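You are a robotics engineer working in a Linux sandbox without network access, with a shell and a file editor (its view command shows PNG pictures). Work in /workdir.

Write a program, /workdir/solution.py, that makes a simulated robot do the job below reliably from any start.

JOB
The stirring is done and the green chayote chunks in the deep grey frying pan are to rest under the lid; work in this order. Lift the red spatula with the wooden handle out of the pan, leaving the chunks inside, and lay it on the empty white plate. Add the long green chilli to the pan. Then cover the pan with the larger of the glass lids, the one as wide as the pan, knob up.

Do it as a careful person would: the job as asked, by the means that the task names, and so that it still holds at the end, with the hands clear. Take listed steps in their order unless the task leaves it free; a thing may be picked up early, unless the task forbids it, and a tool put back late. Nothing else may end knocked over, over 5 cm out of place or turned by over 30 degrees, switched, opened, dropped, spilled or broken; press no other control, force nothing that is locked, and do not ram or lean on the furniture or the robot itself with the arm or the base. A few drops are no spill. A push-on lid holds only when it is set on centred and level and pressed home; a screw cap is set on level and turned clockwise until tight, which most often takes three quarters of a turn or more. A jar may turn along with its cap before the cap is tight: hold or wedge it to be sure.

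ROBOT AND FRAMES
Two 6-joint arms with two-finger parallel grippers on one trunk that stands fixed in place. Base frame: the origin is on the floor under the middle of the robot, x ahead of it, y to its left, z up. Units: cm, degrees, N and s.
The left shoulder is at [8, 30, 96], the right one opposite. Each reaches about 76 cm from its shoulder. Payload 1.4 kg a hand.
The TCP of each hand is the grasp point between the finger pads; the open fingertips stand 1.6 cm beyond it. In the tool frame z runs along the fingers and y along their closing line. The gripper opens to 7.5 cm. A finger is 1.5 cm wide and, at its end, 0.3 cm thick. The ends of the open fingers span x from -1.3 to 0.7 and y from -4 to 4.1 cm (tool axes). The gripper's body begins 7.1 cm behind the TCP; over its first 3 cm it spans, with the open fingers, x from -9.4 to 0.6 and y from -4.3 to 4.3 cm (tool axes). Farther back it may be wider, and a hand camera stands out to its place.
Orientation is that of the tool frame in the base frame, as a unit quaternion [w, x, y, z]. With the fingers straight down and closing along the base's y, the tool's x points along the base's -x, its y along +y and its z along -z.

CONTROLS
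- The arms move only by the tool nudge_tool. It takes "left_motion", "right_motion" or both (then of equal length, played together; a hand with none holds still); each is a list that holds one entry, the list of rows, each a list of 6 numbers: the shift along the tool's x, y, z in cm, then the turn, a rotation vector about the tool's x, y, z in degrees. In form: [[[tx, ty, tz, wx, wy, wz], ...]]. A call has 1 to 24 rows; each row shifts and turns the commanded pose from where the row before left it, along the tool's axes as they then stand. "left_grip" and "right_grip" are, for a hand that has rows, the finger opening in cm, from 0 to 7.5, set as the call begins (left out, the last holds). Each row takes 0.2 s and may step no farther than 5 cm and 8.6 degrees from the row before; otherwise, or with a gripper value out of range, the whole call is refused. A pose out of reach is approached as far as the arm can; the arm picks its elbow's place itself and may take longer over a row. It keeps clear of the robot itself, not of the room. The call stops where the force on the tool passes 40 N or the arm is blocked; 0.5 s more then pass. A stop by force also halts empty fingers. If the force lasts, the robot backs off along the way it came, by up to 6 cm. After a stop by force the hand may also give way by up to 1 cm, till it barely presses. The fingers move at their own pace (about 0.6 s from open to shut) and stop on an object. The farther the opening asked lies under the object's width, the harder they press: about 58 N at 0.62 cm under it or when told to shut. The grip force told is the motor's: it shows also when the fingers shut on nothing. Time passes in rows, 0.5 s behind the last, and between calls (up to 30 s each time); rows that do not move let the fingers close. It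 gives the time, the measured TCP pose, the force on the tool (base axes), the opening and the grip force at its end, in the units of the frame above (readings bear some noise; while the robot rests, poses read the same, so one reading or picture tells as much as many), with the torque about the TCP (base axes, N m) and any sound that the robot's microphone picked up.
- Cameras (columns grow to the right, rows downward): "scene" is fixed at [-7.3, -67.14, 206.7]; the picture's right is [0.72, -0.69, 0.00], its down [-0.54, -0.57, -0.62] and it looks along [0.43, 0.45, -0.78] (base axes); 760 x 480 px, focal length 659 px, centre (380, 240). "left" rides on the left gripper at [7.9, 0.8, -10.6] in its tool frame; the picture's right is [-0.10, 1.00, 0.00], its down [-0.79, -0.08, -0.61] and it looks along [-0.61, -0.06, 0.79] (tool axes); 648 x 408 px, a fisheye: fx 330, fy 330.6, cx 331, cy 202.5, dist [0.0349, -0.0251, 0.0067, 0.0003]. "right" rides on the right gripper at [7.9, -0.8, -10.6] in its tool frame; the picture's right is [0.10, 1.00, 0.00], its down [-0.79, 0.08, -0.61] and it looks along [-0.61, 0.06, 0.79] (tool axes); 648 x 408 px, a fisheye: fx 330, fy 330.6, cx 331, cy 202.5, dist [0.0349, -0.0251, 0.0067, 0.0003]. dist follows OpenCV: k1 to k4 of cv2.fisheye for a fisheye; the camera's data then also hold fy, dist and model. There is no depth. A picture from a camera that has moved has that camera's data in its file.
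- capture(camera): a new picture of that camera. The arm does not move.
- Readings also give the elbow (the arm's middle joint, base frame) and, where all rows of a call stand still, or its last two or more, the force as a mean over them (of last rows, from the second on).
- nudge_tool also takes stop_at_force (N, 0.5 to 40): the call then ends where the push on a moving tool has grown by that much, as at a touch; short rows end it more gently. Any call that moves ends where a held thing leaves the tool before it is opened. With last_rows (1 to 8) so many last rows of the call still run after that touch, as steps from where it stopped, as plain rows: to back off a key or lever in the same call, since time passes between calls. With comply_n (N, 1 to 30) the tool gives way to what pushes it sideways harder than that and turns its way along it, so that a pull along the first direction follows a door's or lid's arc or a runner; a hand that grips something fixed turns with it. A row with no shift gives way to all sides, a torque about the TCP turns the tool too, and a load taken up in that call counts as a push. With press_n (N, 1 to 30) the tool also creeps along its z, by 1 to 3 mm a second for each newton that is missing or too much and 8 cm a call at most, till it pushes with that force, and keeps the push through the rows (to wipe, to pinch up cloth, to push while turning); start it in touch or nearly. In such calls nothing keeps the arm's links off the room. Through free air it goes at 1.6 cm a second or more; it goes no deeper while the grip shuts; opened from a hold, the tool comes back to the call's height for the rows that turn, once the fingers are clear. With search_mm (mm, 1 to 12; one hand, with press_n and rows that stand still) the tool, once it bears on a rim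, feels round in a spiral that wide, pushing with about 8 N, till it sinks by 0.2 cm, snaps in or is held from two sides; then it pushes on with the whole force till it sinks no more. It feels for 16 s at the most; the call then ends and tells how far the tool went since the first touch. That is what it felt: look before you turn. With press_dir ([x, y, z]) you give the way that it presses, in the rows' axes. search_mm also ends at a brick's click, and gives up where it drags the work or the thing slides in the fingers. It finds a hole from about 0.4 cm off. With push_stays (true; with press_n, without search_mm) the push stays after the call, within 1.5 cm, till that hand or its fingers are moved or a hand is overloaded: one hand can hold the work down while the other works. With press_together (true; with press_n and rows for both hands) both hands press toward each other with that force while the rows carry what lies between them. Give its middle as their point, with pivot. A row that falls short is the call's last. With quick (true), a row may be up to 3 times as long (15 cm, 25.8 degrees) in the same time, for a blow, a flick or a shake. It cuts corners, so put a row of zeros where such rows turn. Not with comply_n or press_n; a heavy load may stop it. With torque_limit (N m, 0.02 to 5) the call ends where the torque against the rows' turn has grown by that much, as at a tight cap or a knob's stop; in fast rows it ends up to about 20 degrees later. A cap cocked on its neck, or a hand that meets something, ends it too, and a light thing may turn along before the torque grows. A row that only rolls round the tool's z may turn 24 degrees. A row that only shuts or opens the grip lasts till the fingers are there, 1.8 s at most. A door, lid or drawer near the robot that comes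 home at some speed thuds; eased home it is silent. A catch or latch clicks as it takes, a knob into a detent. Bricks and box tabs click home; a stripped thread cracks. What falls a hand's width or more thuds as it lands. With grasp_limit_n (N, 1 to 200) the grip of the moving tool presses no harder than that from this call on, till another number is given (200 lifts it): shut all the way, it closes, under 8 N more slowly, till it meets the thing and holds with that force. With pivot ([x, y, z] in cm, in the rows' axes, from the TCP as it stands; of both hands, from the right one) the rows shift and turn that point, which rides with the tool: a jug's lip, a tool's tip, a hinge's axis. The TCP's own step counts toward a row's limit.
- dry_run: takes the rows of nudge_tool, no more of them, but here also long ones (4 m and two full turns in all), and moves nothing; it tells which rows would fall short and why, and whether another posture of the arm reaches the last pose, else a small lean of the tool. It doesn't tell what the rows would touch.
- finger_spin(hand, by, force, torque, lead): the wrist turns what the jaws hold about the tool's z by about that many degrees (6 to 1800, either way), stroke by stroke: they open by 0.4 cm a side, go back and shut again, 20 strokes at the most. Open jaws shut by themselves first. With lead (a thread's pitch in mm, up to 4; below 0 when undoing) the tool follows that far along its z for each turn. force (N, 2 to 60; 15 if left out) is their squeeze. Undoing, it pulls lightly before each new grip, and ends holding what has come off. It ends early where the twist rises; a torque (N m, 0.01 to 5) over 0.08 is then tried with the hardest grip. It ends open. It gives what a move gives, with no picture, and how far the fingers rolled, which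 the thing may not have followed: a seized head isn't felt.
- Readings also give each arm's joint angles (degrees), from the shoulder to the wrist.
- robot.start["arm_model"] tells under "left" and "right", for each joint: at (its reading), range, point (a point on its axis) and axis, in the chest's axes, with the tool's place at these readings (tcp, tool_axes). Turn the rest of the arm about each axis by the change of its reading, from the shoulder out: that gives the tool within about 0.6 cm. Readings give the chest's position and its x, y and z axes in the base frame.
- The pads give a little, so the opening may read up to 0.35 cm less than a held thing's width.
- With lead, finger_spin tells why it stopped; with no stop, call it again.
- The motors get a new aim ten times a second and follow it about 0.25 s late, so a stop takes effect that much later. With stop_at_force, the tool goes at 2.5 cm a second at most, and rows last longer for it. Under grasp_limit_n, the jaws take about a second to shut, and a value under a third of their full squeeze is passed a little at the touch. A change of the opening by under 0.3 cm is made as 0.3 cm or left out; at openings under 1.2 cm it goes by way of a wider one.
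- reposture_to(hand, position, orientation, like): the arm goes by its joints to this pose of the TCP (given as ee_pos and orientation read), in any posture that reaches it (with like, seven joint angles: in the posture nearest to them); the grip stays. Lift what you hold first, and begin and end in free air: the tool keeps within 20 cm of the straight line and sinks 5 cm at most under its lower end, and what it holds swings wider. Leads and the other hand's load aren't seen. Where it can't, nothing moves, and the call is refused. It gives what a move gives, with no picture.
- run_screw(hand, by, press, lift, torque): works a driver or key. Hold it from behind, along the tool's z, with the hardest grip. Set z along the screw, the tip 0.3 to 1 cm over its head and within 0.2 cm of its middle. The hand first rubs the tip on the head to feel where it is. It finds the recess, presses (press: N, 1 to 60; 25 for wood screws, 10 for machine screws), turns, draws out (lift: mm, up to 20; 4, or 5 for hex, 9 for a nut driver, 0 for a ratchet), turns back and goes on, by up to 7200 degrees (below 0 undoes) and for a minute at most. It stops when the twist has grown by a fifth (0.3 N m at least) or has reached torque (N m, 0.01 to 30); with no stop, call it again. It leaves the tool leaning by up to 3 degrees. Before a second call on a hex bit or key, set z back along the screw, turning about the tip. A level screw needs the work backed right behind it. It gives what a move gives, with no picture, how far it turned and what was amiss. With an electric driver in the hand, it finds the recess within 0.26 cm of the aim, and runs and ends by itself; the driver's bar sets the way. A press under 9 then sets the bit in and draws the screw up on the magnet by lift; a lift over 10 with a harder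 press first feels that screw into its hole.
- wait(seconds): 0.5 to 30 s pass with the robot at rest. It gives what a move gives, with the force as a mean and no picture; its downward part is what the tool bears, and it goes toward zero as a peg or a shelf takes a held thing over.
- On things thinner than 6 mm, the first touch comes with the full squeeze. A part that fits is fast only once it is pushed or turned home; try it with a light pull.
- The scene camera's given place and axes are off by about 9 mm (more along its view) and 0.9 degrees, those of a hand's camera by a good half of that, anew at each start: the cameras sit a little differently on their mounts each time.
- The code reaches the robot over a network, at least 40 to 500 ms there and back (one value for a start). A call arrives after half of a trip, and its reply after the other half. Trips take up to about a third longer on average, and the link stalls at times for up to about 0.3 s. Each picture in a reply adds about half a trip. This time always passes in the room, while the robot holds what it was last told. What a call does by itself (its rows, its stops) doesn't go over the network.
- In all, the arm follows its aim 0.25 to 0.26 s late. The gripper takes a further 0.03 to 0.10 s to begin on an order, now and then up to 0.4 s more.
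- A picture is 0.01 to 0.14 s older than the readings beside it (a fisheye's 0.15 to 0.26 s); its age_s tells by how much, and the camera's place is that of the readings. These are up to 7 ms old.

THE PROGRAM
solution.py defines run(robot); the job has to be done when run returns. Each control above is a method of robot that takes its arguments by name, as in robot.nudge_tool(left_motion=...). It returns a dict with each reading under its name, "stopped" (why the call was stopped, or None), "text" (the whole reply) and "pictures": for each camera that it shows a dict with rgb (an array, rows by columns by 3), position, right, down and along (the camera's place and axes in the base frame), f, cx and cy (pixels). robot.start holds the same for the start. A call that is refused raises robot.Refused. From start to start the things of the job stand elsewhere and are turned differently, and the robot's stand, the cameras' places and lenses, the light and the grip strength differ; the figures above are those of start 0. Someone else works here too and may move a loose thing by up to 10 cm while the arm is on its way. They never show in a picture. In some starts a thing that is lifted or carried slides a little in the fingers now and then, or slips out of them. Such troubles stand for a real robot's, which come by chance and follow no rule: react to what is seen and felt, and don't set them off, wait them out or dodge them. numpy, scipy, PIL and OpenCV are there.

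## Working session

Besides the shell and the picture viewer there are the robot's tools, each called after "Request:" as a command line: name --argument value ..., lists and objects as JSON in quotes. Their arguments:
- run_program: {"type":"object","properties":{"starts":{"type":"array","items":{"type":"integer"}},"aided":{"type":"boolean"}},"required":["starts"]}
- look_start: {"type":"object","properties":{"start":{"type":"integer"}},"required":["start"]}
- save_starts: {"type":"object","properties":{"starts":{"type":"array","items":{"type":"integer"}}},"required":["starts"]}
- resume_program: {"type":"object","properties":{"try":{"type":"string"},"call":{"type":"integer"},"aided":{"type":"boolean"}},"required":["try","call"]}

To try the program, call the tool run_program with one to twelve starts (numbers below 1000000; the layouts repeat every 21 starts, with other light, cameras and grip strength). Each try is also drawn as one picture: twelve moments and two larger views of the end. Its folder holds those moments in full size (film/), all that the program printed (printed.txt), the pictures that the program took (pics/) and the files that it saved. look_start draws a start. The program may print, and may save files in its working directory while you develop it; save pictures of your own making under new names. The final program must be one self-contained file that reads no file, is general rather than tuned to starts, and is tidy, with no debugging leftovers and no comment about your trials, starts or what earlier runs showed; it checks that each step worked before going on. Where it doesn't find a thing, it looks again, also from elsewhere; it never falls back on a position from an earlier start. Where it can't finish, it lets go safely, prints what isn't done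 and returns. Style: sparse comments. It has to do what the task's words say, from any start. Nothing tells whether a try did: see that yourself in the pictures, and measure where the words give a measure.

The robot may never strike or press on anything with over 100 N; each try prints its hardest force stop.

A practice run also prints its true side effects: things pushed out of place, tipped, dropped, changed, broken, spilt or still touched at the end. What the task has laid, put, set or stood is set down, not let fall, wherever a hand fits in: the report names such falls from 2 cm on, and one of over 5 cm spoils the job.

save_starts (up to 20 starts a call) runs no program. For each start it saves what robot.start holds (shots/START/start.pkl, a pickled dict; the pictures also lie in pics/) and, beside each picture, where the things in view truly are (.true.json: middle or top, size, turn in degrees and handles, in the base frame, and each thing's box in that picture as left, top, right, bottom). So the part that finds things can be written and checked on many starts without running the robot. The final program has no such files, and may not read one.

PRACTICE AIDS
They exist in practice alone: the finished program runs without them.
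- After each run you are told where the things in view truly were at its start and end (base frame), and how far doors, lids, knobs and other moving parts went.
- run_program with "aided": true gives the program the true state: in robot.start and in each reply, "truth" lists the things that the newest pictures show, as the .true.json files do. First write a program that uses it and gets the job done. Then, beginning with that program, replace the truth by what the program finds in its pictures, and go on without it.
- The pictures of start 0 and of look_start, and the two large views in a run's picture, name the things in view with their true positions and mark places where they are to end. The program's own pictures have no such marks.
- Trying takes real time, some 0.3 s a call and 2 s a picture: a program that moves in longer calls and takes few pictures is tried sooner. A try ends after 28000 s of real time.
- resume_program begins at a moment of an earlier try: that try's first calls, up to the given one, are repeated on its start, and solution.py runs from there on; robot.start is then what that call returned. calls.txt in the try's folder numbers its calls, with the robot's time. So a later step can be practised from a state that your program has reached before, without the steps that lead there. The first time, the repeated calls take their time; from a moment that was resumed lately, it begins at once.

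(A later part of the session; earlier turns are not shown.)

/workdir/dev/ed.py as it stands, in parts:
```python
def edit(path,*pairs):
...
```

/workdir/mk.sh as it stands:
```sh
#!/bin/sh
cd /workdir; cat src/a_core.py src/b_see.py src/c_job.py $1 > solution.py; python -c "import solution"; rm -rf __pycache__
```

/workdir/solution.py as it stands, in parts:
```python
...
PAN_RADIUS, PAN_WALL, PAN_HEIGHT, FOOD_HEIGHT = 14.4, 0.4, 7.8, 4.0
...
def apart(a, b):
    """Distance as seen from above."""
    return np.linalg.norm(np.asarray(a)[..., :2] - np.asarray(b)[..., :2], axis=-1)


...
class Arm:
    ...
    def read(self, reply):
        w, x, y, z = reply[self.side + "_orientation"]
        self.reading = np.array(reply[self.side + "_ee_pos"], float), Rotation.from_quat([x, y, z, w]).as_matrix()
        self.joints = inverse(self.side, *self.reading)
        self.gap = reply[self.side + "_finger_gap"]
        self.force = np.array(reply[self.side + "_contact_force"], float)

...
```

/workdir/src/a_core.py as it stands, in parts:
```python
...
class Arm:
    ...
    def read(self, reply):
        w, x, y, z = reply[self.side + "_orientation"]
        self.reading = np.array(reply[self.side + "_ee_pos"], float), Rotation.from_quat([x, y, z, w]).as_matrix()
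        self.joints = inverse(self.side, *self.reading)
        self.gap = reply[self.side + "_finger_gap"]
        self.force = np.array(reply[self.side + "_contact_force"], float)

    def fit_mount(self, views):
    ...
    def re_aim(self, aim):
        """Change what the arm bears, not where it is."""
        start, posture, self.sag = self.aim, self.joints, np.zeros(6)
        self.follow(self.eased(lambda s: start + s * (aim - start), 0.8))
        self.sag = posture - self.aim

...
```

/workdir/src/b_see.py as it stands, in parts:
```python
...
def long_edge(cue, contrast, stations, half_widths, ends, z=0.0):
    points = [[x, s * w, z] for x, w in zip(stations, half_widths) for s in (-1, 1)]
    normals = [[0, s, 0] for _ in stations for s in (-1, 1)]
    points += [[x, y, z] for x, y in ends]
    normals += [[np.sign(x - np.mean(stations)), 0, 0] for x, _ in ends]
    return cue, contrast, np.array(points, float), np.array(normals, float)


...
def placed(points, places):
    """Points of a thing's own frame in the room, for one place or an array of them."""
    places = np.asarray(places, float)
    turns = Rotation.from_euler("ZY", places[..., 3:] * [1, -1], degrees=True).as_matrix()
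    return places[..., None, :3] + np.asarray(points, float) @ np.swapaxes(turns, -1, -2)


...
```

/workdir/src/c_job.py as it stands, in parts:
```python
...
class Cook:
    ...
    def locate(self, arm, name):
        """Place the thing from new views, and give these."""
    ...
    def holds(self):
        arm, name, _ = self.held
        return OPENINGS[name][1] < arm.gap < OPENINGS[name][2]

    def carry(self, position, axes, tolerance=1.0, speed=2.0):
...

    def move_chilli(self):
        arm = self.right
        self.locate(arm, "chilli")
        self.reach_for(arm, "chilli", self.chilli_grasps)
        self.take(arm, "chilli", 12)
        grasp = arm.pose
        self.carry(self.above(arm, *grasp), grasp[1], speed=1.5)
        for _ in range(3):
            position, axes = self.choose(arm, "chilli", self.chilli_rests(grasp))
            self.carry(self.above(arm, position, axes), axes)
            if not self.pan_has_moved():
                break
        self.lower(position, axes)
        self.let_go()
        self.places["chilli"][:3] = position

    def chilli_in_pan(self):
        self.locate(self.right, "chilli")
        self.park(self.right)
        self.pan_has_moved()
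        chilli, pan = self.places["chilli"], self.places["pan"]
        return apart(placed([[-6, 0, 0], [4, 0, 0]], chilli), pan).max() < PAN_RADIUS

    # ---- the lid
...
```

```bash
cd /workdir && cat src/b_see.py; cat src/z_dev.py; cat src/exp.py; cat dev/ed.py; ls; ls tries 2>/dev/null | tail -5
```

```text
# ---------------------------------------------------------------- finding things
# A thing's place is (x, y, z, yaw, pitch). The pan and the plate have their origin under their middle, the lid in
# its knob, and the spatula and the chilli where they balance, with x toward the handle's end or the stem.

def circle(radius, z, count):
    angles = np.linspace(0, 2 * np.pi, count, endpoint=False)
    return np.column_stack([radius * np.cos(angles), radius * np.sin(angles), np.full(count, z)])


def round_edge(cue, contrast, radius, z, count):
    return cue, contrast, circle(radius, z, count), circle(1, 0, count)


def long_edge(cue, contrast, stations, half_widths, ends, z=0.0):
    points = [[x, s * w, z] for x, w in zip(stations, half_widths) for s in (-1, 1)]
    normals = [[0, s, 0] for _ in stations for s in (-1, 1)]
    points += [[x, y, z] for x, y in ends]
    normals += [[np.sign(x - np.mean(stations)), 0, 0] for x, _ in ends]
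    return cue, contrast, np.array(points, float), np.array(normals, float)


# Each edge of an outline: the cue, its typical step from outside to inside, points and outward normals.
OUTLINES = {
    "pan": [round_edge("light", -0.4, PAN_RADIUS, PAN_HEIGHT, 48),
            round_edge("light", -0.15, PAN_RADIUS - PAN_WALL, PAN_HEIGHT, 48)],
    "plate": [round_edge("white", 0.03, PLATE_RADIUS, PLATE_HEIGHT, 48)],
    "lid": [round_edge("tint", 0.35, KNOB_RADIUS, 0, 32), round_edge("line", 0.2, LID_RADIUS, 0.7 - KNOB_HEIGHT, 48)],
    "spatula": [long_edge("red", 0.7, np.linspace(-11.5, -6, 6), [2.55] * 6,
                          [(x, y) for x in (BLADE_TIP + 0.1, -3.85) for y in (-1, 0, 1)]),
                long_edge("wood", 0.7, np.linspace(-3, 15, 13), np.linspace(0.65, 1.2, 13), [(HANDLE_END, 0)])],
    "chilli": [long_edge("green", 0.7, np.linspace(-6, 3, 10), [0.3, 0.45, 0.58, 0.68, 0.77, 0.85, 0.9, 0.9, 0.88, 0.82],
                         [(-6.9, 0), (3.7, -0.4), (3.7, 0.4)])],
}
DARK_KNOB = [OUTLINES["lid"][0], round_edge("light", -0.4, KNOB_RADIUS, 0, 20)]
PAN_HANDLE = [long_edge("light", -0.4, np.linspace(22, 33, 8), [1.6] * 8, [(35.5, 0)], z=9.0)]
LEAST_AGREEMENT = {"pan": 0.25, "plate": 0.3, "lid": 0.27, "spatula": 0.35, "chilli": 0.25}


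def placed(points, places):
    """Points of a thing's own frame in the room, for one place or an array of them."""
    places = np.asarray(places, float)
    turns = Rotation.from_euler("ZY", places[..., 3:] * [1, -1], degrees=True).as_matrix()
    return places[..., None, :3] + np.asarray(points, float) @ np.swapaxes(turns, -1, -2)


def tipping(place):
    """The turn that tips a level thing by the place's pitch."""
    return rotation(place[4] * cross(heading(place[3]), UP))


def grid(*axes):
    return np.stack(np.meshgrid(*axes, indexing="ij"), -1).astype(float)


def edge_strength(view, cue, contrast, inside, outside):
    """How clearly the view shows an edge between each pair of points: 1 at most, NaN where it cannot tell."""
    def change(a, b):
        return np.tanh(np.linalg.norm(view.sample("tint", a) - view.sample("tint", b), axis=-1) / contrast)

    deeper = 2 * inside - outside
    if cue == "tint":
        # Any change of colour counts, if the thing itself is plain.
        return change(inside, outside) - change(inside, deeper)
    if cue == "line":
        middle, along = (inside + outside) / 2, np.cross(UP, outside - inside) / 2
        return change(inside, outside) - change(middle - along, middle + along)
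    inner = view.sample(cue, inside)
    steps = np.tanh((inner - view.sample(cue, outside)) / contrast)
    if cue == "white":
        steps *= 1 - np.tanh(np.abs(view.sample(cue, deeper) - inner) / contrast)
    if cue not in COLOURS:
        # A thing has much the same shade all along its edge.
        shade = np.take_along_axis(np.sort(inner), np.isfinite(inner).sum(axis=1, keepdims=True) // 2, 1)
        steps /= 1 + ((inner - shade) / (0.1 + abs(contrast))) ** 2
    return steps


def agreement(views, outline, places, width):
    """How well the views show the outline at each of the places: near 1 for a clear edge all round."""
    if len(places) > 4000:
        return np.concatenate([agreement(views, outline, half, width) for half in np.array_split(places, 2)])
    total, count = np.zeros(len(places)), np.zeros(len(places))
    for cue, contrast, points, normals in outline:
        inside, outside = placed(points - width * normals, places), placed(points + width * normals, places)
        for view in views:
            steps = edge_strength(view, cue, contrast, inside, outside)
            total += np.nansum(steps, axis=1)
            count += np.isfinite(steps).sum(axis=1)
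    size = sum(len(edge[2]) for edge in outline)
    return total / np.maximum(count, size * min(0.5 * len(views), 1.5))


def refine(views, outline, place, steps):
    """The place nearby that the views agree with best. A step of zero keeps that coordinate."""
    moves = grid(*[[0, -s, s] if s else [0] for s in steps]).reshape(-1, 5)
    for scale, width in ((1, 0.6), (0.5, 0.35), (0.25, 0.2), (0.12, 0.15)):
        for _ in range(5):
            best = agreement(views, outline, place + scale * moves, width).argmax()
            place = place + scale * moves[best]
            if best == 0:
                break
    return place


def best_fits(views, outline, guesses, steps, count):
    """The best few of the guesses that lie apart from each other, refined."""
    scores, fits = agreement(views, outline, guesses, 0.6), []
    while len(fits) < count and len(guesses):
        best = guesses[scores.argmax()]
        fits.append(refine(views, outline, best, steps))
        others = np.linalg.norm(guesses[:, :3] - best[:3], axis=1) > 2
        guesses, scores = guesses[others], scores[others]
    return np.array(fits)


def turned(point, yaws, pitches):
    return grid(*point[:3, None], yaws, pitches).reshape(-1, 5)


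def best_turn(views, outline, point, yaws, pitches, width):
    places = turned(point, yaws, pitches)
    return places[agreement(views, outline, places, width).argmax()]


def colour_peaks(views, colours, size, xs, ys, levels):
    """On each level, the middle of the patch where the views show most of the colours, by their weights."""
    peaks = []
    for z in levels:
        points = grid(xs, ys, [z])[:, :, 0]
        seen = np.array([sum(weight * view.sample(cue, points) for cue, weight in colours.items()) for view in views])
        plan = np.nansum(seen, axis=0) / (np.isfinite(seen).sum(axis=0) + 1)
        peaks.append(points.reshape(-1, 3)[cv2.GaussianBlur(plan, (0, 0), size / (xs[1] - xs[0])).argmax()])
    return np.array(peaks)


def clutter(views, points):
    """How much the views show on a 2-D array of points that is not plain surface."""
    light = np.array([view.sample("light", points) for view in views])
    edges = np.hypot(*np.gradient(light, axis=(1, 2)))
    return np.nansum(np.clip(edges / 0.02 - 0.7, 0, 1)) / max(np.isfinite(edges).sum(), 1)


def shift_between(before, after, middle, radius):
    """How far what lies round middle has been moved between two pictures of the scene camera."""
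    span, cell = 12, 0.25

    def edges(view, half):
        offsets = np.arange(-half, half + cell / 2, cell)
        light = view.sample("light", middle + grid(offsets, offsets, [0])[:, :, 0])
        return np.nan_to_num(np.tanh(np.dstack(np.gradient(light)) / 0.05)).astype(np.float32)

    match = cv2.matchTemplate(edges(after, radius + span), edges(before, radius), cv2.TM_CCORR)
    return np.array(np.unravel_index(match.argmax(), match.shape)) * cell - span


def shown_at(name, view, place):
    """Whether the view shows the thing at about that place, rather than beside it."""
    offsets = np.arange(-7, 7.1, 0.25)
    places = place + grid(offsets, offsets, [0], [0], [0]).reshape(-1, 5)
    outline, share = (DARK_KNOB, 0.6) if name == "lid" else (OUTLINES[name], 0.95)
    scores = agreement([view], outline, places, 0.35)
    return scores[apart(places, place) < 1.3].max() >= max(LEAST_AGREEMENT[name], share * scores.max())


def fit_lid(views, guess, steps):
    """The knob places the lid; the glass's edge tells its size and, roughly, how it is tipped. Both must show."""
    knob, edge = OUTLINES["lid"]
    place = best_turn(views, [edge], refine(views, [knob], guess, steps), range(0, 360, 8), range(0, 33, 2), 0.35)
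    score = min(agreement(views, [part], place[None], 0.35)[0] for part in (knob, edge))
    if place[4] < 10:
        place[3:] = 0
    return place, score


def find(name, views, around, span, levels):
    """The best place for the thing within span of a point and near one of the levels, and its agreement."""
    xs, ys = (np.arange(middle - span, middle + span + 0.5) for middle in around[:2])
    steps = [0.5, 0.5, 0.5 if len(levels) > 1 else 0, 0, 0]
    if name in ("spatula", "chilli"):
        colour, size, middle, turns, pitches = {
            "spatula": ("red", 2, BLADE_MIDDLE, range(0, 360, 3), range(-10, 41, 5)),
            "chilli": ("green", 1.5, 0, range(0, 360, 8), range(-15, 16, 15))}[name]
        peaks = colour_peaks(views, {colour: 1}, size, xs, ys, levels)
        guesses = np.concatenate([turned(peak, turns, pitches) for peak in peaks])
        guesses[:, :3] = placed([[-middle, 0, 0]], guesses)[:, 0]
        steps[3:] = turns.step, turns.step
    else:
        guesses = grid(xs, ys, levels, [0], [0]).reshape(-1, 5)
    places = best_fits(views, OUTLINES[name], guesses, steps, 3)
    if name == "lid":
        knobs = best_fits(views, DARK_KNOB, guesses, steps, 5) if len(levels) > 1 else []
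        return max((fit_lid(views, guess, steps) for guess in (*places, *knobs)), key=lambda fit: fit[1])
    scores = agreement(views, OUTLINES[name], places, 0.35)
    place = places[scores.argmax()]
    if name == "pan":
        place = best_turn(views, PAN_HANDLE, place, range(0, 360, 2), [0], 1.0)
    return place, scores.max()


# ---------------------------------------------------------------- DEV
import pickle, sys, traceback, time
np.set_printoptions(linewidth=200, suppress=True, precision=2)
LOG = []
DBG = []
def dbg(*a):
    DBG.append(' '.join(str(x) for x in a))
def short_truth(r):
    return {t['name'].split()[-1]: t for t in r.get('truth', []) if 'chunk' not in t['name'] and 'foot_top_z' in t and 'yaw' in t}
class Spy:
    def __init__(s, robot):
        s.r = robot; s.start = robot.start; s.Refused = robot.Refused; s.n = 0; s.T = short_truth(robot.start); LOG.append(('start', {}, robot.start))
    def __getattr__(s, name):
        def call(**kw):
            r = getattr(s.r, name)(**kw); s.n += 1
            LOG.append((name, kw, r))
            ch = ''
            for k, t in short_truth(r).items():
                o = s.T.get(k)
                if o is None or np.abs(np.subtract(o['centre'], t['centre'])).max() > .11 or o['tilt'] != t['tilt'] or o['yaw'] != t['yaw']:
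                    ch += f" | {k} {t['centre']} y{t['yaw']:.0f} t{t['tilt']} z{t['foot_top_z'][0]}"; s.T[k] = t
            if name == 'nudge_tool':
                sd = 'left' if 'left_motion' in kw else 'right'
                extra = [l for l in r['text'].split('\n') if not l.startswith(('left_', 'right_', 'chest', 't:')) and 'joints allow' not in l]
                dbg(f"  #{s.n} t{r['t']} {sd[0]}{len(kw[sd+'_motion'][0])}", r[sd+'_ee_pos'], 'F', np.round(r[sd+'_contact_force']).astype(int), 'g', r[sd+'_finger_gap'], round(r[sd+'_grip_force']), *extra, ch)
            elif ch or name == 'capture':
                dbg(f'  #{s.n}', name, kw.get('camera', ''), ch)
            return r
        return call
SPY = []
def true_place(name):
    T = SPY[0].T
    if name not in T: return None
    t = T[name]; c = np.array(t['centre'])
    if name == 'pan': return np.r_[at_height(c - 9.4 * heading(t['yaw']), 90), t['yaw'], 0]
    if name == 'plate': return np.r_[c[:2], t['foot_top_z'][0], 0, 0]
    if name == 'lid': return np.r_[np.array(t['handles'][0]) - .1 * UP, 0, t['tilt']]
    if name == 'spatula':
        d = unit(np.array(t['handles'][0]) - c); return np.r_[c - 3 * d, yaw_of(d), np.degrees(np.arcsin(d[2]))]
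    return np.r_[c + heading(t['yaw']), t['yaw'], 0]
_find = find
def find(name, views, *a):
    p, s = _find(name, views, *a); t = true_place(name); e = ''
    if t is not None:
        e = p - t; e[3] = (e[3] + 180) % 360 - 180
    dbg('FIND', name, ''.join(v.arm.side[0] if v.arm else 's' for v in views), p, 'score', round(float(s), 2), 'err', e)
    return p, s
def traced(cls, name, show=None):
    f = getattr(cls, name)
    def g(self, *a, **k):
        if not show: dbg('>', name, *[x for x in a if isinstance(x, str)])
        try:
            r = f(self, *a, **k)
        except Exception as e:
            dbg('EXC', name, repr(e)); raise
        if show: dbg(name.upper(), *show(self, a, r))
        return r
    setattr(cls, name, g)
for n in 'survey move_spatula move_chilli move_lid spatula_on_plate chilli_in_pan lid_on_pan recover let_go lower take'.split():
    if hasattr(Cook, n): traced(Cook, n)
def att(axes):
    a = Rotation.from_matrix(axes @ np.diag([-1., 1, -1])).as_euler('ZXY', degrees=True); return np.round([a[0], -a[2], a[1]])
traced(Cook, 'choose', lambda s, a, r: (a[1], r[0], 'ylr', att(r[1]), np.round(a[0].joints_for(*r))))
traced(Cook, 'reach_for', lambda s, a, r: (a[1], a[0].pose[0], a[0].pose[0] - r[0]))
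traced(Cook, 'carry', lambda s, a, r: (s.held[0].pose[0] - a[0], 'sag', s.held[0].sag))
traced(Cook, 'pan_has_moved', lambda s, a, r: (r, s.places['pan']))
traced(Cook, 'plate_has_moved', lambda s, a, r: (r,))
_shown = shown_at
def shown_at(name, view, place):
    r = _shown(name, view, place); p = refine([view], OUTLINES[name], place, [.5, .5, 0, 0, 0]); sc = agreement([view], OUTLINES[name], p[None], .35)[0]
    dbg('SHOWN', name, r, (p - place)[:2], round(sc, 2)); return r
_run = run
def run(robot):
    t0 = time.process_time()
    try:
        SPY.append(Spy(robot)); _run(SPY[0])
    except Exception:
        dbg(traceback.format_exc()); raise
    finally:
        dbg('cpu', time.process_time() - t0)
        open('dbg.txt', 'w').write('\n'.join(DBG) + '\n'); pickle.dump(LOG, open('log.pkl', 'wb'))


def _run(robot):
    cook = Cook(robot); cook.survey(); arm = cook.right; carry = cook.carry
    rng = np.random.default_rng(int(abs(true_place('plate')[1]) * 10))
    for name, action, check in (('spatula', cook.move_spatula, cook.spatula_on_plate), ('chilli', cook.move_chilli, cook.chilli_in_pan)):
        todo = [0.0, rng.uniform(.1, .5), rng.uniform(.3, 1)] if name == 'spatula' else [rng.uniform(0, .5), rng.uniform(.5, 1)]
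        def dropping(position, axes, *a, **k):
            if todo and position is not None and apart(position, arm.pose[0]) > 8:
                f = todo.pop(0); arm.move(*between(arm.pose, (position, axes), f), 2.0)
                arm.grip(4); arm.grip(0); cook.scene(); arm.capture(); t = SPY[0].T[name]
                dbg('DROPPED', name, round(f, 2), t['centre'], t['yaw'], t['tilt']); raise Mishap('dropped')
            return carry(position, axes, *a, **k)
        cook.carry = dropping
        try:
            cook.attempt(action, check)
        except Unfinished as e:
            print('FAILED', e); return
        dbg('RESULT', SPY[0].T[name]['centre'], SPY[0].T[name]['tilt'])
def edit(path,*pairs):
    s=open('/workdir/src/'+path).read()
    for a,b in zip(pairs[::2],pairs[1::2]):
        if isinstance(a,tuple):
            i=s.index(a[0]); j=s.index(a[1],i) if a[1] else len(s); s=s[:i]+b+s[j:]
        else:
            assert s.count(a)==1,(s.count(a),a); s=s.replace(a,b)
    open('/workdir/src/'+path,'w').write(s)
dev
mk.sh
pics
runs
shots
solution.py
src
start0
```

```bash
cd /workdir && python - <<'E'
import sys; sys.path.insert(0,'dev')
from ed import edit
edit('c_job.py',
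'''    def move_chilli(self):
        arm = self.right
        self.locate(arm, "chilli")
''','''    def chilli_within_rim(self):
        ends = placed([[-6, 0, 0], [4, 0, 0]], self.places["chilli"])
        return apart(ends, self.places["pan"]).max() < PAN_RADIUS

    def move_chilli(self):
        arm = self.right
        self.locate(arm, "chilli")
        if self.chilli_within_rim():
            return
''',
'''        chilli, pan = self.places["chilli"], self.places["pan"]
        return apart(placed([[-6, 0, 0], [4, 0, 0]], chilli), pan).max() < PAN_RADIUS
''','''        return self.chilli_within_rim()
''')
edit('b_see.py',
'''    "chilli": [long_edge("green", 0.7, np.linspace(-6, 3, 10), [0.3, 0.45, 0.58, 0.68, 0.77, 0.85, 0.9, 0.9, 0.88, 0.82],
''','''    "chilli": [long_edge("green", 0.7, np.linspace(-6, 3, 10),
                         [0.3, 0.45, 0.58, 0.68, 0.77, 0.85, 0.9, 0.9, 0.88, 0.82],
''')
E
./mk.sh; awk 'length>120{print FILENAME": "FNR": "length}' solution.py
python - <<'E'
import ast,re
s=open('/workdir/solution.py').read(); t=ast.parse(s)
names=set()
for n in ast.walk(t):
    if isinstance(n,(ast.FunctionDef,ast.ClassDef)): names.add(n.name)
    if isinstance(n,ast.Name) and isinstance(n.ctx,ast.Store): names.add(n.id)
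    if isinstance(n,ast.Attribute) and isinstance(n.ctx,ast.Store): names.add(n.attr)
for n in sorted(names):
    if len(re.findall(r'\b'+n+r'\b',s))<2: print('unused',n)
# unused locals / attributes
for f in ast.walk(t):
    if isinstance(f,ast.FunctionDef):
        st={n.id for n in ast.walk(f) if isinstance(n,ast.Name) and isinstance(n.ctx,ast.Store)}|{a.arg for a in f.args.args}
        ld={n.id for n in ast.walk(f) if isinstance(n,ast.Name) and isinstance(n.ctx,ast.Load)}
        u=st-ld-{'_','self'}
        if u: print(f.name,u)
st={n.attr for n in ast.walk(t) if isinstance(n,ast.Attribute) and isinstance(n.ctx,ast.Store)}
ld={n.attr for n in ast.walk(t) if isinstance(n,ast.Attribute) and isinstance(n.ctx,ast.Load)}
print(st-ld)
E
python -m pyflakes solution.py; df -h /workdir | tail -1; du -sh runs
```

```text
unused run
let_go {'name'}
{'force'}
/dev/vda        252G  8.3G   73G  11% /
4.5G	runs
python3.13: No module named pyflakes
```

```bash
cd /workdir && python - <<'E'
import sys; sys.path.insert(0,'dev')
from ed import edit
edit('c_job.py',
'''        arm, name, _ = self.held
        arm.re_aim(arm.joints)
''','''        arm = self.held[0]
        arm.re_aim(arm.joints)
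''')
edit('a_core.py','''        self.force = np.array(reply[self.side + "_contact_force"], float)
''','')
E
grep -n "chilli_within_rim" src/c_job.py; grep -n "\.force" src/a_core.py src/b_see.py src/c_job.py src/z_dev.py; ./mk.sh src/z_dev.py
```

```text
320:    def chilli_within_rim(self):
327:        if self.chilli_within_rim():
346:        return self.chilli_within_rim()
```

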